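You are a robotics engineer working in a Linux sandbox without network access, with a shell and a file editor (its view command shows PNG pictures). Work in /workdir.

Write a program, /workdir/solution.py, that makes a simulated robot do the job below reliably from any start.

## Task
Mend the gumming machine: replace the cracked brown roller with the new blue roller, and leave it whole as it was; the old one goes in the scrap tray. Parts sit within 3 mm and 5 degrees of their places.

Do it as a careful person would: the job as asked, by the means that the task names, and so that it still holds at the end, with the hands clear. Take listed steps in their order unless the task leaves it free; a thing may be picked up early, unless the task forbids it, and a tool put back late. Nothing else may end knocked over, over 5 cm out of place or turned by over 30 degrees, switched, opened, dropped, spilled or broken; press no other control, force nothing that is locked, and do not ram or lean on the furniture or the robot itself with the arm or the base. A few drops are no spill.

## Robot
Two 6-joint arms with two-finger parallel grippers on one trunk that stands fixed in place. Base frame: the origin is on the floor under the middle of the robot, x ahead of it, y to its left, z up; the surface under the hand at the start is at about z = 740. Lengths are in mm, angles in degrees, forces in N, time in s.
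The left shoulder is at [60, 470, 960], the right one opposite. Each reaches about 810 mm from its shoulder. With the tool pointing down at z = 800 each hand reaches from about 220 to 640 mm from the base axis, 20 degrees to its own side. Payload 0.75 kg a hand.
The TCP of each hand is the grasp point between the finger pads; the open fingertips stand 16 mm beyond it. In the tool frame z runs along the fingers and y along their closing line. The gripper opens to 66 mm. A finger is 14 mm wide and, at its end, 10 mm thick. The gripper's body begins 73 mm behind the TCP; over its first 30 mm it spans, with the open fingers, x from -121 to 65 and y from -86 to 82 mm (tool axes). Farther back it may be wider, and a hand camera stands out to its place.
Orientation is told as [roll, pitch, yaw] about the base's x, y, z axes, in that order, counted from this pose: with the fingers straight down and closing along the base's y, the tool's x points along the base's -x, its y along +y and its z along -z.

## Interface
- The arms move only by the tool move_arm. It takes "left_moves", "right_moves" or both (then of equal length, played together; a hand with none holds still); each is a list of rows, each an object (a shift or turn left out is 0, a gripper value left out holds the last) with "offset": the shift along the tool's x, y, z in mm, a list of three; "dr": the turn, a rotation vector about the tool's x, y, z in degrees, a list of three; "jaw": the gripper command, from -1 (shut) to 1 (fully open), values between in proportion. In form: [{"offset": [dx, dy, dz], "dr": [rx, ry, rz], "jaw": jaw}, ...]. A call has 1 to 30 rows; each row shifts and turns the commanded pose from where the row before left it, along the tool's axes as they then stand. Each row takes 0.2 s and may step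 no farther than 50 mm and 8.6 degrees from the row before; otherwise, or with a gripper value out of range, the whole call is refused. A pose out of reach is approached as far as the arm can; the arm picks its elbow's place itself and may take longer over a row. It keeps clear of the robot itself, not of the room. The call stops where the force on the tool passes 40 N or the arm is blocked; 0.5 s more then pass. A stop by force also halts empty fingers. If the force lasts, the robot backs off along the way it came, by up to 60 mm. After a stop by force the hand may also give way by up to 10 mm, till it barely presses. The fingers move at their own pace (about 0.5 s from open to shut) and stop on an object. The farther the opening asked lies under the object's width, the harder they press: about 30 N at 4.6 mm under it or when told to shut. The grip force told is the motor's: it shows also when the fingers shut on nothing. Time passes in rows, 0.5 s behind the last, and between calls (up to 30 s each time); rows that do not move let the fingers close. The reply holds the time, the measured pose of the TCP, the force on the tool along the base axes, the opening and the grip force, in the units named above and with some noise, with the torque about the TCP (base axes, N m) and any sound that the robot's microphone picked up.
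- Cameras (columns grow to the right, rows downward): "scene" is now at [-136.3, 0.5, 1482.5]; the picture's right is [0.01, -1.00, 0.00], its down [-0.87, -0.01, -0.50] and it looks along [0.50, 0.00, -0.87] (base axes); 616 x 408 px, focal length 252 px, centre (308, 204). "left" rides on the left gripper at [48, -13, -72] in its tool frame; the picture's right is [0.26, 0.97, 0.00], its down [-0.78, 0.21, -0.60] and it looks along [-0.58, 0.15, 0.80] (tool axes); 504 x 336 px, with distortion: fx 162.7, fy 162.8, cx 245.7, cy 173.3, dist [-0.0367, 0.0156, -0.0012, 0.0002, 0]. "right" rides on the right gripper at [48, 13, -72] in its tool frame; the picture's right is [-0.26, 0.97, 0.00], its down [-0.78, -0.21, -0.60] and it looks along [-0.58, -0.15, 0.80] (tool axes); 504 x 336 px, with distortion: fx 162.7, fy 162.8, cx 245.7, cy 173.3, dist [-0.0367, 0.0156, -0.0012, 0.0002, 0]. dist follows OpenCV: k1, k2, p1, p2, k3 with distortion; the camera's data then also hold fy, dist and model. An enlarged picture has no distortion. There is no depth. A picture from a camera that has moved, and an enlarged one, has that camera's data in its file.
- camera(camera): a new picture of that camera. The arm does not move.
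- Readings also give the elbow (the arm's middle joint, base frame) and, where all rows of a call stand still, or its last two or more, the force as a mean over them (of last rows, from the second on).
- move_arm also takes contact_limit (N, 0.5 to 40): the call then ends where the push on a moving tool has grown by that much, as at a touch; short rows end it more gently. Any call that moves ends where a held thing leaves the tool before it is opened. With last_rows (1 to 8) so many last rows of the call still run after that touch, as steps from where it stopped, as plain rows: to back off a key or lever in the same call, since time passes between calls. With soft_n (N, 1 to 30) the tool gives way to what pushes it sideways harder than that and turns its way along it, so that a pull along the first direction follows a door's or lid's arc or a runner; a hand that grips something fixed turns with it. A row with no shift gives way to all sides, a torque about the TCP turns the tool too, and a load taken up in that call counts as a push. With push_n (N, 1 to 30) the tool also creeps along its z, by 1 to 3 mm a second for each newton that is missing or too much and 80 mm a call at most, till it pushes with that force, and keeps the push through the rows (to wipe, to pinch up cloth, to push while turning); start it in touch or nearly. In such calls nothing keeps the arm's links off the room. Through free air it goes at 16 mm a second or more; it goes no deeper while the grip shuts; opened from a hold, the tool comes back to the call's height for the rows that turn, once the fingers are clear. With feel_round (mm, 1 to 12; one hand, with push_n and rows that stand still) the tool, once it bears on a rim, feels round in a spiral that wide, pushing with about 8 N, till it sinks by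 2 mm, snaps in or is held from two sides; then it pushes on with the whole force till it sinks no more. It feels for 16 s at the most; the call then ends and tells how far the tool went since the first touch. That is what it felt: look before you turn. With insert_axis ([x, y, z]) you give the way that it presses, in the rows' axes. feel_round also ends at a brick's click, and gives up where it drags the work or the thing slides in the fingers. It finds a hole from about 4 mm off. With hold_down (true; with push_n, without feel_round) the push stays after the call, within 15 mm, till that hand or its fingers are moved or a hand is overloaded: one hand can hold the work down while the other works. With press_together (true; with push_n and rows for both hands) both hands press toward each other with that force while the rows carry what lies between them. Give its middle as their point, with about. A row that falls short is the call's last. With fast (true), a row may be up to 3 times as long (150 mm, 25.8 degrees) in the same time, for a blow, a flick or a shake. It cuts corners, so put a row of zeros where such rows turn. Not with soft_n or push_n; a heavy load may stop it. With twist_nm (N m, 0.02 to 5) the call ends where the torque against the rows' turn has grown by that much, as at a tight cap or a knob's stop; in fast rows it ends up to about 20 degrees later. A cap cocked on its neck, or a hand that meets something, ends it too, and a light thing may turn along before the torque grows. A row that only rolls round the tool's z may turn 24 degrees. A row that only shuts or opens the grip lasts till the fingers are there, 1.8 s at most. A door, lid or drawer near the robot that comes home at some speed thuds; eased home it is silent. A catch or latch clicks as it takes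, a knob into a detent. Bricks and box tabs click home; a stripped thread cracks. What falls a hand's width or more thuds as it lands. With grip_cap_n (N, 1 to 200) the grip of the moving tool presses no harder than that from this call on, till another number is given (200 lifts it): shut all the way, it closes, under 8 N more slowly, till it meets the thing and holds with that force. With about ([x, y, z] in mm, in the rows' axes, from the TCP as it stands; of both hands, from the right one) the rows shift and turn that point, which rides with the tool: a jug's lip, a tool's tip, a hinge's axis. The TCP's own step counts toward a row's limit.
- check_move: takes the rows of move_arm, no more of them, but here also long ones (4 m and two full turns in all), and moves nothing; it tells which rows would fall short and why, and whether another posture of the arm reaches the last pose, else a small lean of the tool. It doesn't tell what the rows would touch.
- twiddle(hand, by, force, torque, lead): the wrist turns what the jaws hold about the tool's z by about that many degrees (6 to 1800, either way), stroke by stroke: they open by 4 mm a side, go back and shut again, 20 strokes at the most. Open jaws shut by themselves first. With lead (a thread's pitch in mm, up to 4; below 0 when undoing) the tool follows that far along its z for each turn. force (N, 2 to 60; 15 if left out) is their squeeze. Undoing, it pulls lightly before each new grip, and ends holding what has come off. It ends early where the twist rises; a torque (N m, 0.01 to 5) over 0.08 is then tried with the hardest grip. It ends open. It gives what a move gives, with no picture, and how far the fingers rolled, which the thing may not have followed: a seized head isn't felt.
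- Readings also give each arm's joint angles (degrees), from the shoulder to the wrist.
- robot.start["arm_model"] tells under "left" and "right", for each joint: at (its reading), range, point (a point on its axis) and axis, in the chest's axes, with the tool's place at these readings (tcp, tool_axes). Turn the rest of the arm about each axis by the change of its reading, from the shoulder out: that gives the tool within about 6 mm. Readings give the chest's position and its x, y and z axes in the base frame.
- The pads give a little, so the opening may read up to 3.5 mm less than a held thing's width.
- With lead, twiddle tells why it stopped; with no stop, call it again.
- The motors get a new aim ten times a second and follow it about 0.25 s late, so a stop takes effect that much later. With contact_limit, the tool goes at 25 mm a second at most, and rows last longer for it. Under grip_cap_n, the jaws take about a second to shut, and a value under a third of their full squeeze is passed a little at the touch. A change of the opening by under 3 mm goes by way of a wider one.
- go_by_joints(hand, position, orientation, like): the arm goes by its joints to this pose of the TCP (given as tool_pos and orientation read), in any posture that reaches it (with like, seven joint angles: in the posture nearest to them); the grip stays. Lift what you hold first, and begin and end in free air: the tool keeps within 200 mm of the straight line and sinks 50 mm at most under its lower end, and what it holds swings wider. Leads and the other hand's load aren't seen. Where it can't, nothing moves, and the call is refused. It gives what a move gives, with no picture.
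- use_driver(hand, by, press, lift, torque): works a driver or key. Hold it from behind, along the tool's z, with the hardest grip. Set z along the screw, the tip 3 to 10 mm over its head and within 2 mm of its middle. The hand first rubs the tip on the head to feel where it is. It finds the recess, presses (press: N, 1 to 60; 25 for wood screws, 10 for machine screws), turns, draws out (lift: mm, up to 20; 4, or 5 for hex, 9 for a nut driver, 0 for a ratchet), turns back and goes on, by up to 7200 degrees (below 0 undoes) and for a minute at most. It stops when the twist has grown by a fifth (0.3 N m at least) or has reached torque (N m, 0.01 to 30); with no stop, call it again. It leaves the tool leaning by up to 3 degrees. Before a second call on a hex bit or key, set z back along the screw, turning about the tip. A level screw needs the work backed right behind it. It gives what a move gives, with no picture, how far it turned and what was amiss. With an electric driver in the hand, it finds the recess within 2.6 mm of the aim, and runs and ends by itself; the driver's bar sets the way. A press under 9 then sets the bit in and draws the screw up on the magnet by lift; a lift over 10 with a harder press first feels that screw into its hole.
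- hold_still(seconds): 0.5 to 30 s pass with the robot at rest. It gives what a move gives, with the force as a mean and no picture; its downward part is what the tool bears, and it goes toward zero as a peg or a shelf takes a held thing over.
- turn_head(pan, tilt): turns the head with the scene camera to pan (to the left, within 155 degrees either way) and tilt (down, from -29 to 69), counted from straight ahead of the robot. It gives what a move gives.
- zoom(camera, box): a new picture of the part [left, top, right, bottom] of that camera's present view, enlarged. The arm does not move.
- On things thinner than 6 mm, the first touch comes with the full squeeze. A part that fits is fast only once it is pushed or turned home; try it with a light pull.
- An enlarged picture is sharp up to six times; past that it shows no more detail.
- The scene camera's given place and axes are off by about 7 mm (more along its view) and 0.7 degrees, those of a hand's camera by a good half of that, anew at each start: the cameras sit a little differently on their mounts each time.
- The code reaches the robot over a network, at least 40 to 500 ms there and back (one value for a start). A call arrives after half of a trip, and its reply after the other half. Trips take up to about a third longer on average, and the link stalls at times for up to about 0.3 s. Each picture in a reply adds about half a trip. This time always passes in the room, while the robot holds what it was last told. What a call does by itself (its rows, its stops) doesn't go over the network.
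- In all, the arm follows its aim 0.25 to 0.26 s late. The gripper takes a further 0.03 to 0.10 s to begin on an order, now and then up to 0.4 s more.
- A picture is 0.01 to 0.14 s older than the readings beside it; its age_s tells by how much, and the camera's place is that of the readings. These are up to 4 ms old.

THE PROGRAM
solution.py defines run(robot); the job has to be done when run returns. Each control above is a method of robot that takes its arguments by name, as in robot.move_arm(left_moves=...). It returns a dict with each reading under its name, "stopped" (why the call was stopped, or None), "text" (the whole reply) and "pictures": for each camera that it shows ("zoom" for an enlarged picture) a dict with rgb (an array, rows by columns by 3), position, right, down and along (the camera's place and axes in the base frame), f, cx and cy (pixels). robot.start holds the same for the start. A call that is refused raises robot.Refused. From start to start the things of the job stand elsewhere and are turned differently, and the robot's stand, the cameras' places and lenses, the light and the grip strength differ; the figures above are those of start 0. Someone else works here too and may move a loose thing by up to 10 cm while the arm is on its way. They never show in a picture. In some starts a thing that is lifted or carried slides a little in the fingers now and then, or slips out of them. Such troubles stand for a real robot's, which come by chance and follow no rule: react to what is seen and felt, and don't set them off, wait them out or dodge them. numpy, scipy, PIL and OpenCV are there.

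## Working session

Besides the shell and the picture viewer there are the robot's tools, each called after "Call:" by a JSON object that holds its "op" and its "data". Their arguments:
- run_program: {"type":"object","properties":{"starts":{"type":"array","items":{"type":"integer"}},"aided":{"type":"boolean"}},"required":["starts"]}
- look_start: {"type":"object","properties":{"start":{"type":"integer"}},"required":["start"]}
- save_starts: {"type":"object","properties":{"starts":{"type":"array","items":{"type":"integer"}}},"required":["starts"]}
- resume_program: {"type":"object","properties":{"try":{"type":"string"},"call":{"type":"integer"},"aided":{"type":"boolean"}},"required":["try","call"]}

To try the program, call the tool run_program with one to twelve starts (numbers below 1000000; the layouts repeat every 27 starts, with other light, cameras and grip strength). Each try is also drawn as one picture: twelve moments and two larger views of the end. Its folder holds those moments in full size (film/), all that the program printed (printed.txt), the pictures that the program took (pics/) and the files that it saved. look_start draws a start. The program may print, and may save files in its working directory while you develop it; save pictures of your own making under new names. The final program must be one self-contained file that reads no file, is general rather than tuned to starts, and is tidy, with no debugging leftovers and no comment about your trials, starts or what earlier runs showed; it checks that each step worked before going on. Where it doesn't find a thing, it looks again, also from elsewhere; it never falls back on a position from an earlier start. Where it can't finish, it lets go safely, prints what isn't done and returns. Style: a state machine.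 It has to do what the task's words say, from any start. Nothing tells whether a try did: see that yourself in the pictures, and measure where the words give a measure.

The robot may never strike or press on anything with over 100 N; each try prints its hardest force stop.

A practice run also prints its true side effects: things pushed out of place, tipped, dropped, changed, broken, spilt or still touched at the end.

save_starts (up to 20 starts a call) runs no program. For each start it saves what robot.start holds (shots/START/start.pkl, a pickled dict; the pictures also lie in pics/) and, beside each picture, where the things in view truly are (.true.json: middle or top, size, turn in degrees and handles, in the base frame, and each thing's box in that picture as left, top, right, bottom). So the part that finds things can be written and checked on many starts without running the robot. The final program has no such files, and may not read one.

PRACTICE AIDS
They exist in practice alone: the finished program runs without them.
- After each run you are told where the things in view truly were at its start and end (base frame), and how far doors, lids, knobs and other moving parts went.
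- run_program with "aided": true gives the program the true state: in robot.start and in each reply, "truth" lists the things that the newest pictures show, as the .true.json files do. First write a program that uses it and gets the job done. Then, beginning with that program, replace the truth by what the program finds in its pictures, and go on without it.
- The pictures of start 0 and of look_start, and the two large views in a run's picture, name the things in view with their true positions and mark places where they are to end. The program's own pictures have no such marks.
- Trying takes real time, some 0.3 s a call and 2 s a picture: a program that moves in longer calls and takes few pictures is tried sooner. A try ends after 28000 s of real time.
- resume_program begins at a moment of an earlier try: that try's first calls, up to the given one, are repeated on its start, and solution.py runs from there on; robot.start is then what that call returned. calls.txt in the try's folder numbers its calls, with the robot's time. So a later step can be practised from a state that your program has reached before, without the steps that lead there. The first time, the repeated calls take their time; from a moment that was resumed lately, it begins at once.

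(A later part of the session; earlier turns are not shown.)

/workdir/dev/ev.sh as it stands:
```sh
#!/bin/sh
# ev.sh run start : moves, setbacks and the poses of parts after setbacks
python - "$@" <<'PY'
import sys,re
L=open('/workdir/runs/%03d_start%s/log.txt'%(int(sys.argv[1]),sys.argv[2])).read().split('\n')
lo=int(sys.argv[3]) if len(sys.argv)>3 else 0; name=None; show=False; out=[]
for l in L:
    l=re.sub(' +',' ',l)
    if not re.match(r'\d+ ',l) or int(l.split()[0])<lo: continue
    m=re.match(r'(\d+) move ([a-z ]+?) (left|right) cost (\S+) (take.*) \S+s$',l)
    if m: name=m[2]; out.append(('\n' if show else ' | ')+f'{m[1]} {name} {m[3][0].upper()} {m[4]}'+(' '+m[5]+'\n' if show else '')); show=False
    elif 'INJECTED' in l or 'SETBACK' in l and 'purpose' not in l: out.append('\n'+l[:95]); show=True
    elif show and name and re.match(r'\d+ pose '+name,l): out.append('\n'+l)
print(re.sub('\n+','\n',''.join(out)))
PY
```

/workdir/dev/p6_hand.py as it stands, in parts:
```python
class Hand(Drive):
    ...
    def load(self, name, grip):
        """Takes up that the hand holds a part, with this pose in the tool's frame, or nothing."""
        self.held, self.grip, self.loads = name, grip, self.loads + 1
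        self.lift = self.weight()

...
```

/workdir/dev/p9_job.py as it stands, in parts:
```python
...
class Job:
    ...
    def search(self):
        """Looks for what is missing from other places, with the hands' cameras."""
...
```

```bash
cd /workdir/dev; cat p5_arm.py; cat probe_self.py; cat a90.py; cat edge.py; cat mk.sh
```

```text
# ---------------------------------------------------------------- arms

UPPER_ARM, FOREARM, HAND = np.array([59.55, 0, 300]), 300.0, 199.7
POINTING_DOWN = np.diag([-1.0, 1, -1])
STICTION = np.array([0.33, 0.68, 0.52, 0.14, 0.2, 0.33])    # half the band in which each joint stays put
SAG = np.array([0, 0.35, 0.15, 0, 0, 0])                    # where the middle of that band lies
JOLT = np.array([0.1, 0.11, 0.13, 0.16, 0.18, 0.16])        # how far off a joint comes to rest when it has moved
STIFFNESS = np.array([67, 195, 225, 50, 75, 10])            # N m per radian
LEVER = np.array([1, 1, 1, 0.8, 1.2, 1.6])                  # what a degree about each of the tool's axes counts, in mm


class Setback(Exception):
    """A step didn't work."""


class Kinematics:
    """How an arm's six joint angles and its tool's pose go together."""

    def __init__(self, side):
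        self.sign = 1 if side == 'right' else -1
        self.shoulder = np.array([60.0, -470 * self.sign, 960])

    def forward(self, q):
        s = self.sign
        upper = turn(Z * s * q[0]) @ turn(Y * q[1])
        fore = upper @ turn(Y * q[2])
        R = fore @ turn(Z * s * q[3]) @ turn(Y * q[4]) @ turn(Z * s * q[5])
        return pose(self.shoulder + upper @ UPPER_ARM + FOREARM * fore[:, 2] + HAND * R[:, 2], R)

    def wrist(self, T):
        """From the shoulder to the wrist."""
        return T[..., :3, 3] - HAND * T[..., :3, 2] - self.shoulder

    def joints(self, T):
        """The joint angles for a pose, or for each of many."""
        (x, y, z), upper = np.moveaxis(self.wrist(T), -1, 0), np.linalg.norm(UPPER_ARM)
        bend = np.arccos(np.clip((x * x + y * y + z * z - upper ** 2 - FOREARM ** 2) / (2 * upper * FOREARM), -1, 1))
        lift = np.arctan2(np.hypot(x, y), z) - np.arctan2(FOREARM * np.sin(bend), upper + FOREARM * np.cos(bend))
        waist, crank = np.arctan2(y, x), np.arctan2(UPPER_ARM[0], UPPER_ARM[2])
        cw, sw, cf, sf = np.cos(waist), np.sin(waist), np.cos(lift + bend), np.sin(lift + bend)
        fore = np.array([[cw * cf, sw * cf, -sf], [-sw, cw, 0 * cw], [cw * sf, sw * sf, cf]])
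        M = np.einsum('ij...,...jk->ik...', fore, T[..., :3, :3])
        roll, spin = np.arctan2(M[1, 2], M[0, 2]), np.arctan2(M[2, 1], -M[2, 0])
        pitch, s = np.arccos(np.clip(M[2, 2], -1, 1)), self.sign
        return np.degrees(np.stack([s * waist, lift - crank, bend + crank, s * roll, pitch, s * spin], -1))

    def within_reach(self, T, reach=600.0):
        w = self.wrist(T)
        return shifted(T, -unit(w) * max(0.0, np.linalg.norm(w) - reach))

    def give(self, q):
        """How many degrees each joint yields to a newton along the vertical."""
        rises = np.array([self.forward(q + d)[2, 3] - self.forward(q)[2, 3] for d in np.eye(6) * 0.1])
        return np.degrees(rises / np.radians(0.1) / 1000 / STIFFNESS)


def rows_for(A, B, shift, angle):
    change = unstep(inv(A) @ B)
    return int(np.ceil(max(np.linalg.norm(change[:3]) / shift, np.linalg.norm(change[3:]) / angle, 0.01)))


def between(A, B, share):
    return pose(A[:3, 3] + share * (B[:3, 3] - A[:3, 3]), A[:3, :3] @ turn(share * rotvec(inv(A) @ B)))


class Drive(Kinematics):
    """Moves one arm to poses as its motors read them, making up for the friction of its joints and for its load."""

    def __init__(self, robot, side):
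        super().__init__(side)
        self.robot, self.side, self.heard, self.bumps = robot, side, [], []
        self.take(robot.start)
        self.aim, self.heading, self.sag, self.band = self.read, np.zeros(6), SAG.copy(), STICTION.copy()
        self.lift = 0.0

    def take(self, reply):
        side = self.side
        R = Rotation.from_euler('xyz', reply[side + '_orientation'], degrees=True).as_matrix()
        self.read = pose(reply[side + '_tool_pos'], R @ POINTING_DOWN)
        self.opening = reply[side + '_opening']
        if reply.get('heard'):
            self.heard.append(str(reply['heard']))

    def has_heard(self, sound):
        return any(sound in heard for heard in self.heard)

    def send(self, aims, opening=None):
        """Plays aims, one to a row where the step allows it."""
        steps, last = [], self.aim
        for aim in aims:
            count = rows_for(last, aim, 48, 8.3)
            steps += [between(last, aim, (i + 1) / count) for i in range(count)]
            last = aim
        for first in range(0, len(steps), 30):
            rows = []
            for aim in steps[first:first + 30]:
                change = unstep(inv(self.aim) @ aim)
                rows.append({'offset': change[:3].tolist(), 'dr': change[3:].tolist()})
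                if opening is not None:
                    rows[-1]['jaw'] = float(np.clip(opening / 33 - 1, -1, 1))
                self.aim = aim
            reply = self.robot.move_arm(**{self.side + '_moves': rows})
            self.take(reply)
            if reply['stopped']:
                self.aim, self.heading = self.read, np.zeros(6)
                if 'force' in reply['stopped'] or 'blocked' in reply['stopped']:
                    self.bumps.append(self.joints(self.read))
                raise Setback(reply['stopped'])

    def offset(self, q):
        """How far beyond these joint angles the motors must aim to get there."""
        return self.heading * self.band - self.sag + (self.lift * self.give(q) if self.lift else 0)

    def aim_for(self, q):
        return self.within_reach(self.forward(q + self.offset(q)), 603.5)

    def learn(self, moved, gain):
        """Takes up what the joints that were driven have fallen short by."""
        q = self.joints(self.read)
        miss = np.clip((q + self.offset(q) - self.joints(self.aim)) * moved, -1, 1)
        self.sag = self.sag + gain * miss
        self.band = np.clip(self.band - 0.12 * miss * self.heading, 0.5 * STICTION, 1.7 * STICTION)

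    def run(self, path, pace=35.0, opening=None):
        """Goes through free air along straight lines through the poses, by so many mm a row."""
        q, last, aims = self.joints(self.read), self.read, []
        for goal in path:
            count = rows_for(last, goal, pace, pace / 5.5)
            for i in range(count):
                ahead = self.joints(self.within_reach(between(last, goal, (i + 1) / count)))
                moves = np.abs(ahead - q) > JOLT
                self.heading, q = np.where(moves, np.sign(ahead - q), self.heading), np.where(moves, ahead, q)
                aims.append(self.aim_for(q))
            last = goal
        self.send(aims, opening)
        self.learn(np.abs(self.heading) == 1, 0.5)

    def miss(self, goal):
        return unstep(inv(self.read) @ goal) * LEVER

    def nudge(self, goal, share=0.7, gain=0.2):
        """One small move toward a pose close by, with those joints alone that are worth moving."""
        q, miss = self.joints(self.read), self.miss(goal)
        slope = np.array([unstep(inv(self.read) @ self.forward(q + d)) for d in np.eye(6) * 0.1]).T
        slope = slope * 10 * LEVER[:, None]
        noise = np.sum(slope ** 2, 0) * JOLT ** 2
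        best, change = np.inf, np.zeros(6)
        for moved in itertools.product((0, 1), repeat=6):
            if any(moved):
                tried = np.linalg.lstsq(slope * moved, miss, rcond=None)[0]
                cost = np.sum((miss - slope @ tried) ** 2) + noise @ moved
                if cost < best:
                    best, change = cost, tried * moved
        self.heading = np.where(change != 0, np.sign(change), 0.5 * np.sign(self.heading))
        self.send([self.aim_for(q + share * change)] * 2)
        self.learn(change != 0, gain)

    def settle(self, goal, within=1.2, tries=4):
        """Closes in on a pose."""
        for _ in range(tries):
            if np.linalg.norm(self.miss(goal)) < within:
                break
            self.nudge(goal)

    def relax(self, opening=None):
        """Lets the motors aim where the arm is, so that it presses on nothing."""
        self.heading = np.zeros(6)
        self.send([self.aim_for(self.joints(self.read))] * 2, opening)
import pickle
def run(robot):
    rng = np.random.default_rng(1); out = []
    for side in ('right', 'left'):
        h = Hand(robot, side)
        h.run([pose((380, -h.sign * 200, 950), POINTING_DOWN)])
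        for k in range(330):
            while True:
                R = turn(Z * rng.uniform(-180, 180)) @ turn(X * rng.choice([0, rng.uniform(-40, 40)])) @ turn(Y * rng.uniform(-46, 46)) @ POINTING_DOWN
                T = pose((rng.uniform(235, 370), -h.sign * rng.uniform(-150, 480), rng.uniform(755, 800)), R)
                if R[2, 2] < -0.6 and np.isfinite(h.strain(T)) and np.isfinite(h.strain(cruising(T))) and (h.wrist(T) + h.shoulder)[0] < 270: break
            rows, last = [], h.aim
            for G in [*h.swing(h.aim, shifted(T, Z * 60)), T]:
                c = unstep(inv(last) @ G); rows.append({'offset': c[:3].tolist(), 'dr': c[3:].tolist()}); last = G
            try: r = robot.check_move(**{side + '_moves': rows})
            except robot.Refused as e: print('refused', e); continue
            out.append((side, T, len(rows), r['text'], {k: v for k, v in r.items() if k not in ('text', 'pictures')}))
        h.run([pose((240, -h.sign * 470, 1060), POINTING_DOWN)])
    pickle.dump(out, open('self.pkl', 'wb'))
    print(len(out), out[0][4].keys())
exec(open('off2.py').read())
import re
O=[o for o in pickle.load(open('/workdir/runs/037_start21/self.pkl','rb')) if 'other arm' not in o[3]]
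bad=np.array(['robot' in o[3] for o in O]); T=np.array([o[1] for o in O]); sg=np.array([1 if o[0]=='right' else -1 for o in O]); print(len(O),bad.sum(),sum('every row' not in o[3] and 'robot' not in o[3] for o in O))
P=lambda p: T[:,:3,3]+T[:,:3,:3]@np.array(p,float)
def best(f):
    e=[(((f<t)!=bad).sum(),t) for t in np.arange(100,300,2)]; return min(e)
for z in (-100,-130,-160,-200,-230): print(z,best(P((0,0,z))[:,0]))
im=np.full((900,1500,3),255,np.uint8)
w=P((0,0,-200)); rear=np.min([P(p)[:,0] for p in ((-121,0,-100),(0,86,-90),(0,-86,-90),(66,0,-80))],0)
for i in range(len(O)):
    c=(255,0,0) if bad[i] else (0,150,0)
    cv2.circle(im,(int(200+ -sg[i]*w[i,1]*1.0+50),int(880-(w[i,0]-80)*4.4)),3,c,-1)
    cv2.circle(im,(int(850+(rear[i]-60)*3),int(880-(w[i,0]-80)*4.4)),3,c,-1)
for x in range(100,281,20): cv2.line(im,(0,int(880-(x-80)*4.4)),(1500,int(880-(x-80)*4.4)),(200,200,200)); cv2.putText(im,str(x),(0,int(880-(x-80)*4.4)),0,.5,(0,0,0))
for y in range(-200,601,100): cv2.putText(im,str(y),(250+y,895),0,.5,(0,0,0))
for x in range(60,281,20): cv2.putText(im,str(x),(850+(x-60)*3,895),0,.5,(0,0,0))
Image.fromarray(cv2.resize(im,None,fx=.8,fy=.8,interpolation=cv2.INTER_AREA)).save('/workdir/pics/sheet.png')
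MOST_MOVES = 16
_done, _covers, _plan, _grips_for = World.done, World.covers, plan, grips_for
World.done = lambda s, n: True if _S.get('short') and kind_of(n) == 'roller' else _done(s, n)
World.covers = lambda s, o, n: False if _S.get('short') and kind_of(o) == 'roller' else _covers(s, o, n)
def flip_plan(world):
    global grips_for
    def grips_for(name, tight):
        grips = [pose(R=turn(Y * r)) @ pose(R=turn(Z * f)) @ grip_on(lean, slide, 4) for r in (-42, -36, -30, 30, 36, 42) for f in (0, 180) for lean in (-8, 0, 8, 16, 23) for slide in (-25, 0, 25)]
        return np.array(grips), np.zeros(len(grips)), np.array([np.eye(4)])
    P = Planner(world, 'pipe', {}, None, True); P.finishing = P.taking.min(1); grips_for = _grips_for
    return P.cheapest([(c, T @ pose(Z * 7, turn(Y * side * 74))) for c, T in P.spots() for side in BOTH])
def plan(world, name, to_goal, booked):
    if name == 'pipe' and not _S.get('short') and not world.holder():
        m = flip_plan(world); note('FLIPPING', bool(m)); booked.clear()
        if m: return m
    if name == 'pipe' and not _S.get('short') and world.holder(): return None
    if name == 'steel roller' and not _S.get('short') and not world.holder():
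        _S['short'] = True; name, to_goal = 'pipe', False; _S['job'].regrip = True
    return _plan(world, name, to_goal, booked)
#!/bin/sh
cd /workdir/dev; cat p1_geometry.py p2_shapes.py p3_models.py p4_vision.py p5_arm.py p6_hand.py p7_world.py p8_plan.py p9_job.py "$@" > ../solution.py; cd /tmp; python -c "exec(open('/workdir/solution.py').read())"
```

```bash
cd /workdir/dev; ./ev.sh 036 21 | head -80; echo ------; ./ev.sh 036 6 | head -80
```

```text
 | 18 left cap L 1.9 | 62 right cap R 1.8 | 103 pipe R 12.5 | 145 pipe R 20.4
151 SETBACK the pipe isn't where it was
159 pose pipe [-137.6 -253.7 13.9] -0.2 err[-0.6 -0.7 -0.1 -0.4] tilt 90/90
159 pipe R 22.1 take [-145.2 -248.6 24.5 89.8 34.3 -16.2] put [-136.8 -39.9 28.6 90. -13.5 -15.9]
179 SETBACK the pipe isn't between the fingers
186 pose pipe [-138.4 -253.5 14. ] -0.0 err[-1.4 -0.5 -0. -0.3] tilt 90/90
186 pipe R 22.2 take [-145.8 -261.4 24.1 90. 35.6 -8.2] put [-137. 7.1 28.1 90. -13.9 -7.9]
206 SETBACK the pipe isn't between the fingers
213 pose pipe [-138.3 -253.3 13.9] -0.0 err[-1.3 -0.3 -0.1 -0.3] tilt 90/90
213 pipe R 22.3 take [-145.7 -261.2 24. 90. 35.6 -8.2] put [-137. 7.1 28.1 90. -13.9 -7.9]
233 SETBACK the pipe isn't between the fingers
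240 pose pipe [-138.2 -253.4 13.7] 0.0 err[-1.2 -0.4 -0.3 -0.2] tilt 90/90
240 pipe R 22.4 take [-145.6 -261.3 23.9 90. 35.6 -8.2] put [-137. 7.1 28.1 90. -13.9 -7.9]
260 SETBACK the pipe isn't between the fingers
267 pose pipe [-137.9 -253.4 13.5] 0.1 err[-0.9 -0.4 -0.5 -0.1] tilt 89/90
267 pipe R 22.6 take [-145.2 -261.3 23.6 90.2 35.6 -8.1] put [-137. 7.1 28.1 90. -13.9 -7.9]
287 SETBACK the pipe isn't between the fingers
294 pose pipe [-138.1 -253.8 13.3] 0.0 err[-1.1 -0.8 -0.7 -0.2] tilt 89/90
294 pipe R 22.8 take [-145.5 -261.7 23.4 90. 35.6 -8.1] put [-137. 7.1 28.1 90. -13.9 -7.9]
314 SETBACK the pipe isn't between the fingers
321 pose pipe [-138.2 -253.5 13.8] 0.2 err[-1.2 -0.5 -0.2 -0. ] tilt 89/90
321 pipe R 22.4 take [-145.6 -249.5 23.9 90. 35.6 -7.7] put [-137. 19.1 28.1 90. -13.9 -7.9]
341 SETBACK the pipe isn't between the fingers
348 pose pipe [-138.2 -253.5 13.7] 0.3 err[-1.2 -0.5 -0.3 0.1] tilt 89/90
348 pipe R 22.4 take [-145.6 -249.5 23.9 90. 35.6 -7.6] put [-137. 19.1 28.1 90. -13.9 -7.9]
368 SETBACK the pipe isn't between the fingers
375 pose pipe [-138.1 -253.5 13.6] 0.3 err[-1.1 -0.5 -0.4 0. ] tilt 89/90
375 pipe R 22.3 take [-145.8 -248.5 24.2 89.9 34.4 -15.6] put [-136.8 -39.9 28.6 90. -13.5 -15.9]
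395 SETBACK the pipe isn't between the fingers
402 pose pipe [-138.1 -253.7 13.5] 0.3 err[-1.1 -0.7 -0.5 0.1] tilt 89/90
402 pipe R 22.4 take [-145.8 -248.7 24.1 89.9 34.4 -15.5] put [-136.8 -39.9 28.6 90. -13.5 -15.9]
422 SETBACK the pipe isn't between the fingers
429 pose pipe [-138.2 -253.5 13.7] 0.3 err[-1.2 -0.5 -0.3 0.1] tilt 89/90
429 pipe R 22.2 take [-145.8 -248.6 24.2 89.9 34.3 -15.5] put [-136.8 -39.9 28.6 90. -13.5 -15.9]
449 SETBACK the pipe isn't between the fingers
456 pose pipe [-137.1 -254. 14.3] -0.3 err[-0.1 -1. 0.3 -0.5] tilt 88/90
456 pipe R 21.3 take [-144.2 -237.8 23.2 89.6 34.7 -8.3] put [-136.9 31.1 28.1 90. -13.9 -7.9]
462 SETBACK the pipe isn't where it was
470 pose pipe [-137.6 -253.7 14. ] -0.2 err[-0.6 -0.7 -0. -0.4] tilt 90/90
470 pipe R 21.3 take [-144.9 -237.5 24.1 89.8 35.5 -8.3] put [-136.9 31.1 28.1 90. -13.9 -7.9]

------
 | 18 left cap L 2.8 | 57 right cap R 1.7 | 95 pipe L 14.6 | 136 pipe L 20.7
165 SETBACK something is in the way of the pipe
192 pose pipe [-108.5 283.1 186.6] -0.8 err[ 1.5 5.1 -0.4 0.8] tilt 41/39
192 pipe L 20.7 take [-113.4 281.4 198.3 -90.6 22.1 -8.8] put [-165.2 -1.8 27.6 -90. 23.7 -8.2]
201 SETBACK something is in the way of the pipe
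227 pose pipe [-111.7 278.1 185.6] 15.1 err[ 0.3 4.1 -0.4 0.7] tilt 40/38
227 pipe L 20.7 take [-116.1 275.2 197.3 -74.5 24.6 -2.8] put [-165.2 -1.8 27.6 -90. 23.7 -8.2]
235 SETBACK something is in the way of the pipe
261 pose pipe [-106.2 278.8 184.6] 0.8 err[ 0.8 3.8 -0.4 0.4] tilt 44/41
261 pipe L 20.7 take [-110.4 277.2 196.6 -88.8 19.5 -8.9] put [-165.2 -1.8 27.6 -90. 23.7 -8.2]
269 SETBACK something is in the way of the pipe
289 pose pipe [-106. 278.5 187.3] 2.2 err[ 1. 1.5 -0.7 -0.2] tilt 42/39
289 pipe L 20.7 take [-110.5 276.8 199.2 -87.1 21.3 -9. ] put [-165.2 -1.8 27.6 -90. 23.7 -8.2]
298 SETBACK something is in the way of the pipe
318 pose pipe [-106. 271.9 191.4] 15.1 err[ 1. -0.1 0.4 -0.3] tilt 39/35
318 pipe L 20.7 take [-110.7 269.2 203. -73.9 26. -3.5] put [-165.2 -1.8 27.6 -90. 23.7 -8.2]
329 SETBACK something is in the way of the pipe
348 pose pipe [-110.6 274.2 193.9] 17.3 err[ 0.4 0.2 -0.1 -0.1] tilt 36/32
348 pipe L 20.7 take [-115.7 271.1 205.3 -71.8 28.7 -1.6] put [-165.2 -1.8 27.6 -90. 23.7 -8.2]
359 SETBACK something is in the way of the pipe
380 pose pipe [-109.5 273.7 192.3] 15.9 err[ 1.5 -0.3 0.3 0.5] tilt 39/35
380 pipe L 20.7 take [-114.1 270.7 203.9 -73.8 25.4 -2.1] put [-165.2 -1.8 27.6 -90. 23.7 -8.2]
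391 SETBACK something is in the way of the pipe
410 pose pipe [-103.4 271.2 195.3] 14.0 err[ 0.6 -0.8 0.3 0.6] tilt 42/37
410 pipe L 20.7 take [-107.6 268.8 207.1 -75. 23.2 -5.1] put [-165.2 -1.8 27.6 -90. 23.7 -8.2]
421 SETBACK something is in the way of the pipe
443 pose pipe [-106.5 268.5 191.7] 15.0 err[ 1.5 -0.5 -0.3 -0.4] tilt 40/35
443 pipe L 20.7 take [-111. 266.1 203.5 -73.4 25.3 -5.2] put [-165.2 -1.8 27.6 -90. 23.7 -8.2]
453 SETBACK something is in the way of the pipe
476 pose pipe [-106.2 267.2 190.9] 14.3 err[ 0.8 -0.8 -0.1 -0.1] tilt 40/35
476 pipe L 20.7 take [-110.7 264.8 202.6 -74.5 25.1 -4.7] put [-165.2 -1.8 27.6 -90. 23.7 -8.2]
487 SETBACK something is in the way of the pipe
509 pose pipe [-106.1 269.1 195.3] 13.9 err[0.9 0.1 0.3 0.5] tilt 37/32
509 pipe L 20.7 take [-111.2 266.1 206.7 -75.9 27.4 -2.3] put [-165.2 -1.8 27.6 -90. 23.7 -8.2]
520 SETBACK something is in the way of the pipe
541 pose pipe [-110.5 264.9 194.6] 15.8 err[ 1.5 -1.1 0.6 0.4] tilt 39/34
541 pipe L 20.7 take [-115.2 262.4 206.2 -72.6 26.6 -4.5] put [-165.2 -1.8 27.6 -90. 23.7 -8.2]
551 SETBACK something is in the way of the pipe
574 pose pipe [-107.7 267.2 193.1] 15.4 err[ 1.3 0.2 0.1 -0. ] tilt 43/37
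574 pipe L 20.7 take [-111.8 264.9 205. -73.4 23. -5.4] put [-165.2 -1.8 27.6 -90. 23.7 -8.2]
```

```bash
cd /workdir/dev; cat > a91.py <<'E'
import pickle,re,collections
O=pickle.load(open('/workdir/runs/037_start21/self.pkl','rb'))
print(O[0][4])
c=collections.Counter(re.sub(r'[-\d.]+','N',o[3])[:330] for o in O)
for k,v in c.most_common(14): print(v,k,'\n')
print([o for o in O if 'robot' in o[3]][0][3:])
E
python a91.py; sed -n 1,60p devlog.py | cut -c1-220
```

```text
{'stopped': None, 'every row is in reach': '', 'truth': [{'name': 'new blue roller', 'centre': [333.0, 252.0, 770.0], 'size': [240.0, 36.0, 36.0], 'yaw': -92.0, 'tilt': 0, 'foot_top_z': [752.0, 788.0]}, {'name': 'steel roller', 'centre': [452.0, -55.0, 819.0], 'size': [240.0, 30.0, 30.0], 'yaw': -90.0, 'tilt': 0, 'foot_top_z': [804.0, 834.0]}, {'name': 'gum pipe', 'centre': [452.0, -55.0, 853.0], 'size': [226.0, 28.0, 18.0], 'yaw': -90.0, 'tilt': 0, 'foot_top_z': [844.0, 862.0]}, {'name': 'keeper cap', 'centre': [452.0, 50.0, 874.0], 'size': [24.0, 38.0, 24.0], 'yaw': -90.0, 'tilt': 0, 'foot_top_z': [862.0, 886.0]}, {'name': 'keeper cap', 'centre': [452.0, -160.0, 874.0], 'size': [24.0, 38.0, 24.0], 'yaw': -90.0, 'tilt': 0, 'foot_top_z': [862.0, 886.0]}, {'name': 'cracked brown roller', 'centre': [452.0, -55.0, 786.0], 'size': [240.0, 36.0, 36.0], 'yaw': -90.0, 'tilt': 0, 'foot_top_z': [768.0, 804.0]}, {'name': 'scrap', 'top': [500.0, -290.0, 744.0], 'size': [124.0, 284.0], 'yaw': -84.0}, {'name': 'scrap tray', 'centre': [500.0, -290.0, 757.0], 'size': [130.0, 290.0, 35.0], 'yaw': -84.0, 'tilt': 0, 'foot_top_z': [740.0, 775.0]}, {'name': 'roller rest', 'centre': [408.0, 250.0, 750.0], 'size': [170.0, 230.0, 21.0], 'yaw': -92.0, 'tilt': 0, 'foot_top_z': [740.0, 761.0]}, {'name': 'test plate', 'centre':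 [377.0, -533.0, 749.0], 'size': [200.0, 150.0, 18.0], 'yaw': -90.0, 'tilt': 0, 'foot_top_z': [740.0, 758.0]}, {'name': 'head clamp bar', 'centre': [502.0, -533.0, 746.0], 'size': [190.0, 22.0, 13.0], 'yaw': -90.0, 'tilt': 0, 'foot_top_z': [740.0, 753.0]}, {'name': 'leaflet', 'centre': [742.0, 32.0, 873.0], 'size': [420.0, 193.0, 265.0], 'yaw': -92.0, 'tilt': 0, 'foot_top_z': [740.0, 1005.0]}, {'name': 'tail clamp bar', 'centre': [557.0, -555.0, 747.0], 'size': [240.0, 18.0, 15.0], 'yaw': -90.0, 'tilt': 0, 'foot_top_z': [740.0, 755.0]}]}
410 every row is in reach 

93 right hand would fall short: row N (row N: the arm would meet the robot's body; short by N mm and N degrees; no clear posture reaches the last pose from here; it does with the tool turned by [N, N, N] degrees about the base axes) 

89 left hand would fall short: row N (row N: the arm would meet the robot's body; short by N mm and N degrees; no clear posture reaches the last pose from here; it does with the tool turned by [N, N, N] degrees about the base axes) 

13 left hand would fall short: row N, N (row N: the arm would meet the robot's body; short by N mm and N degrees; no clear posture reaches the last pose from here; it does with the tool turned by [N, N, N] degrees about the base axes) 

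7 right hand would fall short: row N, N, N, N, N, N, N, N (row N: the arm would meet the other arm; short by N mm and N degrees; no clear posture reaches the last pose from here; it does with the tool turned by [N, N, N] degrees about the base axes) 

5 right hand would fall short: row N, N (row N: the arm would meet the robot's body; short by N mm and N degrees; no clear posture reaches the last pose from here) 

5 right hand would fall short: row N, N (row N: the arm would meet the robot's body; short by N mm and N degrees; no clear posture reaches the last pose from here; it does with the tool turned by [N, N, N] degrees about the base axes) 

5 left hand would fall short: row N, N (row N: the arm would meet the robot's body; short by N mm and N degrees; no clear posture reaches the last pose from here) 

4 right hand would fall short: row N, N, N, N, N, N, N (row N: the arm would meet the other arm; short by N mm and N degrees; no clear posture reaches the last pose from here; it does with the tool turned by [N, N, N] degrees about the base axes) 

4 left hand would fall short: row N (row N: the arm would meet the robot's body; short by N mm and N degrees; no clear posture reaches the last pose from here) 

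3 right hand would fall short: row N, N, N, N, N, N (row N: the arm would meet the other arm; short by N mm and N degrees; another posture of the arm reaches the last pose) 

3 right hand would fall short: row N, N, N, N, N, N, N (row N: the arm would meet the other arm; short by N mm and N degrees; another posture of the arm reaches the last pose) 

2 right hand would fall short: row N, N, N, N, N, N (row N: the arm would meet the other arm; short by N mm and N degrees; no clear posture reaches the last pose from here) 

2 right hand would fall short: row N, N, N, N, N, N, N (row N: the arm would meet the other arm; short by N mm and N degrees; no clear posture reaches the last pose from here) 

("right hand would fall short: row 6 (row 6: the arm would meet the robot's body; short by 34.0 mm and 0.0 degrees; no clear posture reaches the last pose from here; it does with the tool turned by [-2.0, 12.0, -9.0] degrees about the base axes)", {'stopped': None, 'right hand would fall short': "row 6 (row 6: the arm would meet the robot's body; short by 34.0 mm and 0.0 degrees; no clear posture reaches the last pose from here; it does with the tool turned by [-2.0, 12.0, -9.0] degrees about the base axes)", 'truth': [{'name': 'new blue roller', 'centre': [333.0, 252.0, 770.0], 'size': [240.0, 36.0, 36.0], 'yaw': -92.0, 'tilt': 0, 'foot_top_z': [752.0, 788.0]}, {'name': 'steel roller', 'centre': [452.0, -55.0, 819.0], 'size': [240.0, 30.0, 30.0], 'yaw': -90.0, 'tilt': 0, 'foot_top_z': [804.0, 834.0]}, {'name': 'gum pipe', 'centre': [452.0, -55.0, 853.0], 'size': [226.0, 28.0, 18.0], 'yaw': -90.0, 'tilt': 0, 'foot_top_z': [844.0, 862.0]}, {'name': 'keeper cap', 'centre': [452.0, 50.0, 874.0], 'size': [24.0, 38.0, 24.0], 'yaw': -90.0, 'tilt': 0, 'foot_top_z': [862.0, 886.0]}, {'name':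 'keeper cap', 'centre': [452.0, -160.0, 874.0], 'size': [24.0, 38.0, 24.0], 'yaw': -90.0, 'tilt': 0, 'foot_top_z': [862.0, 886.0]}, {'name': 'cracked brown roller', 'centre': [452.0, -55.0, 786.0], 'size': [240.0, 36.0, 36.0], 'yaw': -90.0, 'tilt': 0, 'foot_top_z': [768.0, 804.0]}, {'name': 'scrap', 'top': [500.0, -290.0, 744.0], 'size': [124.0, 284.0], 'yaw': -84.0}, {'name': 'scrap tray', 'centre': [500.0, -290.0, 757.0], 'size': [130.0, 290.0, 35.0], 'yaw': -84.0, 'tilt': 0, 'foot_top_z': [740.0, 775.0]}, {'name': 'roller rest', 'centre': [408.0, 250.0, 750.0], 'size': [170.0, 230.0, 21.0], 'yaw': -92.0, 'tilt': 0, 'foot_top_z': [740.0, 761.0]}, {'name': 'test plate', 'centre': [377.0, -533.0, 749.0], 'size': [200.0, 150.0, 18.0], 'yaw': -90.0, 'tilt': 0, 'foot_top_z': [740.0, 758.0]}, {'name': 'head clamp bar', 'centre': [502.0, -533.0, 746.0], 'size': [190.0, 22.0, 13.0], 'yaw': -90.0, 'tilt': 0, 'foot_top_z': [740.0, 753.0]}, {'name': 'leaflet', 'centre': [742.0, 32.0, 873.0], 'size': [420.0, 193.0, 265.0], 'yaw': -92.0, 'tilt': 0, 'foot_top_z': [740.0, 1005.0]}, {'name': 'tail clamp bar', 'centre': [557.0, -555.0, 747.0], 'size': [240.0, 18.0, 15.0], 'yaw': -90.0, 'tilt': 0, 'foot_top_z': [740.0, 755.0]}]})


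import pickle, time, traceback, os
np.set_printoptions(precision=1, suppress=True, linewidth=220)
_L = open('log.txt', 'w'); _S = dict(n=0, truth={}, draws=0, t=0, log=[], views=[])
def note(*a): print(_S['n'], *a, file=_L, flush=True)
_print = print
class Logged:
    def __init__(s, robot): s.r, s.start, s.Refused = robot, robot.start, robot.Refused
    def __getattr__(s, name):
        def call(**kw):
            r = getattr(s.r, name)(**kw); _S['n'] += 1
            _S['pics'] = _S.get('pics', 0) + (name in ('zoom', 'camera'))
            _S['log'].append((name, kw, {k: v for k, v in r.items() if k not in ('pictures', 'text')}))
            if r.get('truth'): _S['truth'] = r['truth']
            if r.get('stopped'): note('STOP', r['stopped'])
            if r.get('heard'): note('HEARD', r['heard'])
            return r
        return call
def save_fit(fit, tag):
    n = 0; ids = []; sets = fit.edges()
    for v in fit.views:
        im = np.clip(v.rgb * [200, 185, 165], 0, 255).astype(np.uint8).copy()
        for e in sets:
            if e.view is v:
                miss, quality = e.matches(np.full(len(e.pixel), 3.5))
                for i, (p, r) in enumerate(zip(e.pixel, e.span)):
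                    good = quality[i] > .12 and abs(miss[i]) < 1.5
                    c = (0, 255, 0) if good else (0, 120, 255) if e.hidden[i] else (255, 0, 255)
                    a, b = (p - .25 * r) * 16, (p + .25 * r) * 16
                    cv2.line(im, tuple(a.astype(int)), tuple(b.astype(int)), c, 1, cv2.LINE_AA, 4)
                n += len(e.pixel)
        cv2.putText(im, tag, (4, 16), 0, .5, (255, 255, 0), 1)
        cv2.imwrite('fit%03d.jpg' % _S['draws'], im[..., ::-1]); ids.append(_S['draws']); _S['draws'] += 1
    return ids
TRUE = {'blue roller': 'new blue roller', 'brown roller': 'cracked brown roller', 'steel roller': 'steel roller', 'pipe': 'gum pipe', 'left cap': 'keeper cap', 'right cap': 'keeper cap', 'tray': 'scrap tray', 'rest': 'ro
def vs_truth(name, T, M):
    ts = [t for t in _S['truth'] if t['name'] == TRUE.get(name)]
    if not ts or 'M' not in _S: return ''
    p = apply(inv(M), T[:3, 3]) + _S['M']
    t = min(ts, key=lambda t: np.linalg.norm(t['centre'] - p))
    if name == 'tray': return 'err%s' % np.r_[(p - t['centre'])[:2], wrap(yaw_of(T) - yaw_of(M) - t['yaw'], 180)]
    return 'err%s' % np.r_[p - t['centre'], wrap(yaw_of(T) - yaw_of(M) - 90 - t['yaw'], 180)] + (' tilt %d/%d' % (np.degrees(np.arccos(np.clip(T[2, 2], -1, 1))), t['tilt']) if kind_of(name) in ('cap', 'pipe') and (t['til
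_fit_init = Fit.__init__
def _init(self, *a, **k):
    t = time.process_time(); _fit_init(self, *a, **k)
    ids = save_fit(self, '%d %s %s' % (_S['n'], _S.get('state'), self.fitted[0]))
    n = self.fitted[0]
    note('  fit', ids, n, 'sc %.2f' % self.score, ' '.join('%s%.2f/%d' % (k[:3], v, self.count[k]) for k, v in list(self.support.items()) if self.count[k] > 3 and (k in self.fitted or k == 'brass')), 'x', self.u * self.s
         vs_truth(n, self.frames[n], self.frames['machine']) if 'machine' in self.frames else '', '%.1fs' % (time.process_time() - t))
Fit.__init__ = _init
import copy
_look = World.look
def look(self, hand, loose=(), from_afar=False):
    _S.setdefault('looks', []).append(dict(n=_S['n'], pic=_S['pics'], state=_S.get('state'), side=hand.side, loose=tuple(loose), afar=from_afar, poses=dict(self.poses),
        scene_error=self.scene_error, colour=dict(self.colour), hands={s: copy.deepcopy({k: v for k, v in vars(h).items() if k in
        'read opening mount told_mount held grip loads faults sightings'.split()}) for s, h in self.hands.items()}))
    return _look(self, hand, loose, from_afar)
World.look = look
_nudge = Drive.nudge
```

```bash
cd /workdir/dev; cat a69.py; cat off2.py; cat a84.py; ls /workdir/runs/036_start21 | head; sed -n 160,182p /workdir/runs/036_start21/calls.txt | cut -c1-200
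```

```text
"whole-job planning from the first survey"
exec(open('a48.py').read().split("if __name__")[0])
import sys,time
runs=[(25,k) for k in (109,110,111,112,113,114,115,116,117,118,125)]+[(23,k) for k in (65,66)]+[(24,k) for k in (67,68,69,70,72,73,108)]
for run,s in runs[int(sys.argv[1])::2]:
    D,W=state_at(run,s,first_survey(run,s)); W.bench=None; W.map_bench(D['wide']); M=inv(W.poses['machine']); booked={}; out=[]
    for k in range(16):
        task=W.next_part()
        if task is None: break
        over=[o for o in PARTS if W.covers(o,task)]; name=max(over,key=lambda o:round(W.poses[o][2,3]/10),default=task)
        m=plan(W,name,name==task and not over,booked)
        if not m: out.append('NONE '+name); break
        W.poses[m.name]=rod_pose(m.place[:3,3],m.place[:3,1]) if kind_of(m.name)=='roller' else m.place
        p=(M@m.place)[:2,3]
        out.append('%s%s %.0f'%(''.join(w[:2] for w in m.name.split()[:1]),m.hand.side[0].upper(),m.cost)+('' if W.done(m.name) else '(%d,%d)'%tuple(p))+('*' if m.opening<PARTS[m.name].width+15 else ''))
    print(s,len(out),' | '.join(out),flush=True)
import sys,pickle,glob,numpy as np,cv2
from util import *
for f in ('p1_geometry','p2_shapes','p3_models','p4_vision','p5_arm','p6_hand','p7_world','p8_plan'): exec(open(f'/workdir/dev/{f}.py').read(),globals())
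np.set_printoptions(precision=1,suppress=True,linewidth=200)
class Fake:
    def __init__(s,start): s.start=pickle.load(open(f'/workdir/shots/{start%27 if start%27<20 else 0}/start.pkl','rb')); s.queue=[]
    def zoom(s,**k): return {'pictures':{'zoom':s.queue.pop(0)}}
def world_of(run,start):
    "World with machine found, from the first pictures of a run"
    P=pics(run,start); r=Fake(start); hands={s:Hand(r,s) for s in ('left','right')}
    for h in hands.values(): h.read=pose((240,-h.sign*470,1060),POINTING_DOWN)
    W=World(r,hands); i=[k for k,p in enumerate(P) if 'scene' in p['file']][-1]
    W.lens=View(P[i],'scene',1); r.queue=P[i+1:i+3]
    assert W.find_machine()
    return W,P
def view_of(W,p,cam='scene'): return View(p,cam,W.bench_colour(cam,p))
exec(open('a48.py').read().split("if __name__")[0])
import time
_S={}; exec(open('edge.py').read())
def show(m):
    if not m: return 'None'
    d=lambda T: np.r_[(M@T)[:3,3],yaw_of(T),np.degrees(np.arcsin(T[2,:2]))].round().astype(int).tolist()
    return '%s %s %.0f take %s put %s'%(m.name,m.hand.side[0],m.cost,d(W.poses[m.name]@m.taken@m.grip),d(m.place@m.grip))
runs=[(25,k) for k in (109,110,111,112,113,114,115,116,117,118,125)]+[(23,k) for k in (65,66)]+[(24,k) for k in (67,68,69,70,72,73,108)]
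for run,s in runs[int(sys.argv[1])::2][:6]:
    D,W=state_at(run,s,first_survey(run,s)); W.bench=None; W.map_bench(D['wide']); M=inv(W.poses['machine']); booked={}
    for n in ('left cap','right cap'):
        m=_plan(W,n,False,booked); W.poses[m.name]=m.place
    m=flip_plan(W); print(s,s%27,'flip',show(m),flush=True)
    if m:
        W.poses['pipe']=flat(*m.place[:2,3],BENCH+14,yaw_of(m.place))@pose(R=turn(Y*90))
        t=time.time(); m=_plan(W,'pipe',False,{}); print('    back',show(m),'%.0fs'%(time.time()-t),flush=True)
calls.txt
film
film.png
fit000.jpg
fit001.jpg
fit002.jpg
fit003.jpg
fit004.jpg
fit005.jpg
fit006.jpg
160 339.0 s move_arm
161 339.2 s zoom
162 343.4 s move_arm
163 344.7 s move_arm
164 345.8 s move_arm
165 346.0 s zoom
166 348.0 s move_arm
167 349.2 s move_arm
168 350.3 s move_arm
169 350.4 s zoom
170 351.5 s zoom
171 353.4 s zoom
172 355.2 s move_arm
173 357.1 s move_arm
174 358.2 s move_arm
175 359.4 s move_arm
176 360.4 s move_arm
177 361.5 s move_arm
178 362.7 s move_arm
179 364.0 s move_arm
180 365.1 s move_arm
181 366.2 s move_arm
182 367.3 s move_arm
```

```bash
cd /workdir/dev; python - <<'E'
import pickle,re
O=pickle.load(open('/workdir/runs/037_start21/self.pkl','rb'))
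for o in O:
    if re.search(r'row \d+, ',o[3]) and 'body' in o[3]: print(o[2],o[3][:130])
import numpy as np
s=[float(re.search(r'short by ([\d.]+)',o[3])[1]) for o in O if 'body' in o[3]]
print(np.percentile(s,[0,2,5,10,25,50,75,100]))
E
sed -n 1,30p p1_geometry.py; grep -n "has_bumped\|\.bumps" *.py | grep -v "^a[0-9]"; sed -n 60,120p devlog.py | cut -c1-200
```

```text
10 right hand would fall short: row 9, 10 (row 9: the arm would meet the robot's body; short by 17.0 mm and 16.0 degrees; no clear po
7 right hand would fall short: row 6, 7 (row 6: the arm would meet the robot's body; short by 6.0 mm and 4.0 degrees; no clear postu
10 right hand would fall short: row 9, 10 (row 9: the arm would meet the robot's body; short by 6.0 mm and 8.0 degrees; no clear post
11 right hand would fall short: row 10, 11 (row 10: the arm would meet the robot's body; short by 5.0 mm and 5.0 degrees; no clear po
8 right hand would fall short: row 7, 8 (row 7: the arm would meet the robot's body; short by 5.0 mm and 4.0 degrees; no clear postu
9 right hand would fall short: row 8, 9 (row 8: the arm would meet the robot's body; short by 14.0 mm and 13.0 degrees; no clear pos
7 right hand would fall short: row 6, 7 (row 6: the arm would meet the robot's body; short by 6.0 mm and 2.0 degrees; no clear postu
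6 right hand would fall short: row 5, 6 (row 5: the arm would meet the robot's body; short by 6.0 mm and 2.0 degrees; no clear postu
8 right hand would fall short: row 7, 8 (row 7: the arm would meet the robot's body; short by 3.0 mm and 3.0 degrees; no clear postu
11 right hand would fall short: row 10, 11 (row 10: the arm would meet the robot's body; short by 16.0 mm and 9.0 degrees; no clear p
5 left hand would fall short: row 4, 5 (row 4: the arm would meet the robot's body; short by 10.0 mm and 4.0 degrees; no clear postu
5 left hand would fall short: row 4, 5 (row 4: the arm would meet the robot's body; short by 27.0 mm and 7.0 degrees; no clear postu
10 left hand would fall short: row 9, 10 (row 9: the arm would meet the robot's body; short by 6.0 mm and 6.0 degrees; no clear postu
10 left hand would fall short: row 9, 10 (row 9: the arm would meet the robot's body; short by 10.0 mm and 12.0 degrees; no clear pos
12 left hand would fall short: row 11, 12 (row 11: the arm would meet the robot's body; short by 7.0 mm and 11.0 degrees; no clear po
13 left hand would fall short: row 12, 13 (row 12: the arm would meet the robot's body; short by 8.0 mm and 6.0 degrees; no clear pos
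12 left hand would fall short: row 11, 12 (row 11: the arm would meet the robot's body; short by 16.0 mm and 14.0 degrees; no clear p
10 left hand would fall short: row 9, 10 (row 9: the arm would meet the robot's body; short by 7.0 mm and 5.0 degrees; no clear postu
7 left hand would fall short: row 6, 7 (row 6: the arm would meet the robot's body; short by 9.0 mm and 4.0 degrees; no clear postur
5 left hand would fall short: row 4, 5 (row 4: the arm would meet the robot's body; short by 15.0 mm and 4.0 degrees; no clear postu
10 left hand would fall short: row 9, 10 (row 9: the arm would meet the robot's body; short by 15.0 mm and 8.0 degrees; no clear post
6 left hand would fall short: row 5, 6 (row 5: the arm would meet the robot's body; short by 6.0 mm and 2.0 degrees; no clear postur
10 left hand would fall short: row 9, 10 (row 9: the arm would meet the robot's body; short by 6.0 mm and 6.0 degrees; no clear postu
10 left hand would fall short: row 9, 10 (row 9: the arm would meet the robot's body; short by 15.0 mm and 12.0 degrees; no clear pos
11 left hand would fall short: row 10, 11 (row 10: the arm would meet the robot's body; short by 3.0 mm and 4.0 degrees; no clear pos
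11 left hand would fall short: row 10, 11 (row 10: the arm would meet the robot's body; short by 4.0 mm and 3.0 degrees; no clear pos
10 left hand would fall short: row 9, 10 (row 9: the arm would meet the robot's body; short by 7.0 mm and 5.0 degrees; no clear postu
9 left hand would fall short: row 8, 9 (row 8: the arm would meet the robot's body; short by 4.0 mm and 4.0 degrees; no clear postur
[ 3.   4.   5.   6.  11.5 25.  39.  62. ]
"""Mends the gumming machine.

The keeper caps, the gum pipe and the steel roller are taken out and laid aside, the brown roller goes into the
scrap tray, and then the blue roller, the steel roller, the pipe and the caps go in.

Things are found by fitting models of them to the pictures (Fit, World). The same fits show where the hands truly
are, which the motors tell only roughly (Hand). Before each move a hand, a grip and a place are chosen that keep
clear of everything else (Planner). The state machine that does the job is at the end (Job).
"""

import itertools
from collections import defaultdict, namedtuple

import cv2
import numpy as np
from scipy import linalg, ndimage
from scipy.spatial.transform import Rotation

X, Y, Z = np.eye(3)


# ---------------------------------------------------------------- poses (4 x 4 matrices, mm and degrees)

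def unit(v):
    v = np.asarray(v, float)
    return v / np.maximum(np.linalg.norm(v, axis=-1, keepdims=True), 1e-12)


def turn(vector):
    """The rotation matrix for a rotation vector."""
p5_arm.py:73:        self.robot, self.side, self.heard, self.bumps = robot, side, [], []
p5_arm.py:109:                    self.bumps.append(self.joints(self.read))
p6_hand.py:108:    def has_bumped(self, tools):
p6_hand.py:111:        for bump in map(self.truly, self.bumps):
p8_plan.py:126:        cost = np.where(hand.has_bumped(tools), np.inf, 0.02 * np.abs(lean + 8) + 0.07 * np.abs(roll) + strain)
p9_job.py:340:        if self.setbacks >= MOST_SETBACKS or sum(len(hand.bumps) for hand in self.hands.values()) >= MOST_BUMPS:
_nudge = Drive.nudge
def nudge(self, goal, share=0.7, gain=0.2):
    _nudge(self, goal, share, gain); J = _S['job']; M = inv(J.world.poses['machine'])
    T = M @ (self.tool @ self.grip if self.held else self.tool)
    note('   ', 'creep' if gain == 0 else 'nudge', T[:3, 3], 'miss', gap(goal, self.read), 'lift %.1f' % self.lift, 'op', self.opening)
Drive.nudge = nudge
def _wrap(name):
    f = getattr(Job, name)
    def g(self):
        _S['state'] = name; m = self.move
        note(name.upper(), (m.name, m.hand.side) if m and name not in ('survey', 'choose') else ''); t = time.process_time()
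        try: r = f(self)
        except Setback as e: note('SETBACK', e); raise
        W = self.world; M = inv(W.poses['machine']) if 'machine' in W.poses else None
        if name == 'choose' and r and self.move:
            m = self.move; d = lambda T: np.r_[(M @ T)[:3, 3], yaw_of(T), np.degrees(np.arcsin((M @ T)[:2, 2]))]
            note(' move', m.name, m.hand.side, 'cost %.1f' % m.cost, 'take', d(W.poses[m.name] @ m.taken @ m.grip), 'put', d(m.place @ m.grip), '%.1fs' % (time.process_time() - t))
        if name == 'survey':
            for n, T in W.poses.items():
                if n != 'machine': note('  pose', n, (M @ T)[:3, 3], '%.1f' % yaw_of(T), vs_truth(n, T, W.poses['machine']))
            _S.setdefault('maps', []).append((dict(W.poses), W.bench.copy(), W.clutter.astype(np.uint16)))
        if name in _S.get('stop', ()): return None
        return r
    g.__name__ = name; setattr(Job, name, g)
for _n in [n for n in 'prepare calibrate survey search choose reach grasp lift carry recheck lay align insert release recover give_up'.split() if hasattr(Job, n)]: _wrap(_n)
def run(robot):
    for t in robot.start.get('truth', []):
        if t['name'] == 'steel roller': _S['M'] = np.array(t['centre']) - [0, 0, 79]
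    J = _S['job'] = Job(Logged(robot))
    try: J.run()
    except Exception: note(traceback.format_exc()); print(traceback.format_exc()[-600:])
    finally:
        pickle.dump(dict(log=_S['log'], looks=_S.get('looks'), slids=_S.get('slids'), maps=_S.get('maps', [])[:1], faults={s: h.faults for s, h in J.hands.items()}), open('log.pkl', 'wb'))
        print('calls', _S['n'], 'cpu %.0f' % time.process_time())
_slid = World.slid
def slid(self, name, view):
    Fit.__init__ = _fit_init; T = self.poses[name]
    try: r = _slid(self, name, view)
    finally: Fit.__init__ = _init
    note('SLID' if r else '  not slid', name, (inv(T) @ self.poses[name])[:3, 3], vs_truth(name, self.poses[name], self.poses['machine']))
    _S.setdefault('slids', []).append(dict(_S['looks'][-1], n=_S['n'], pic=_S['pics'] - 1, poses=dict(self.poses, **{name: T}), name=name, camera=view.camera,
        hands={s: copy.deepcopy({k: v for k, v in vars(h).items() if k in 'read opening mount told_mount held grip loads faults sightings'.split()}) for s, h in self.hands.items()}))
    return r
World.slid = slid
```

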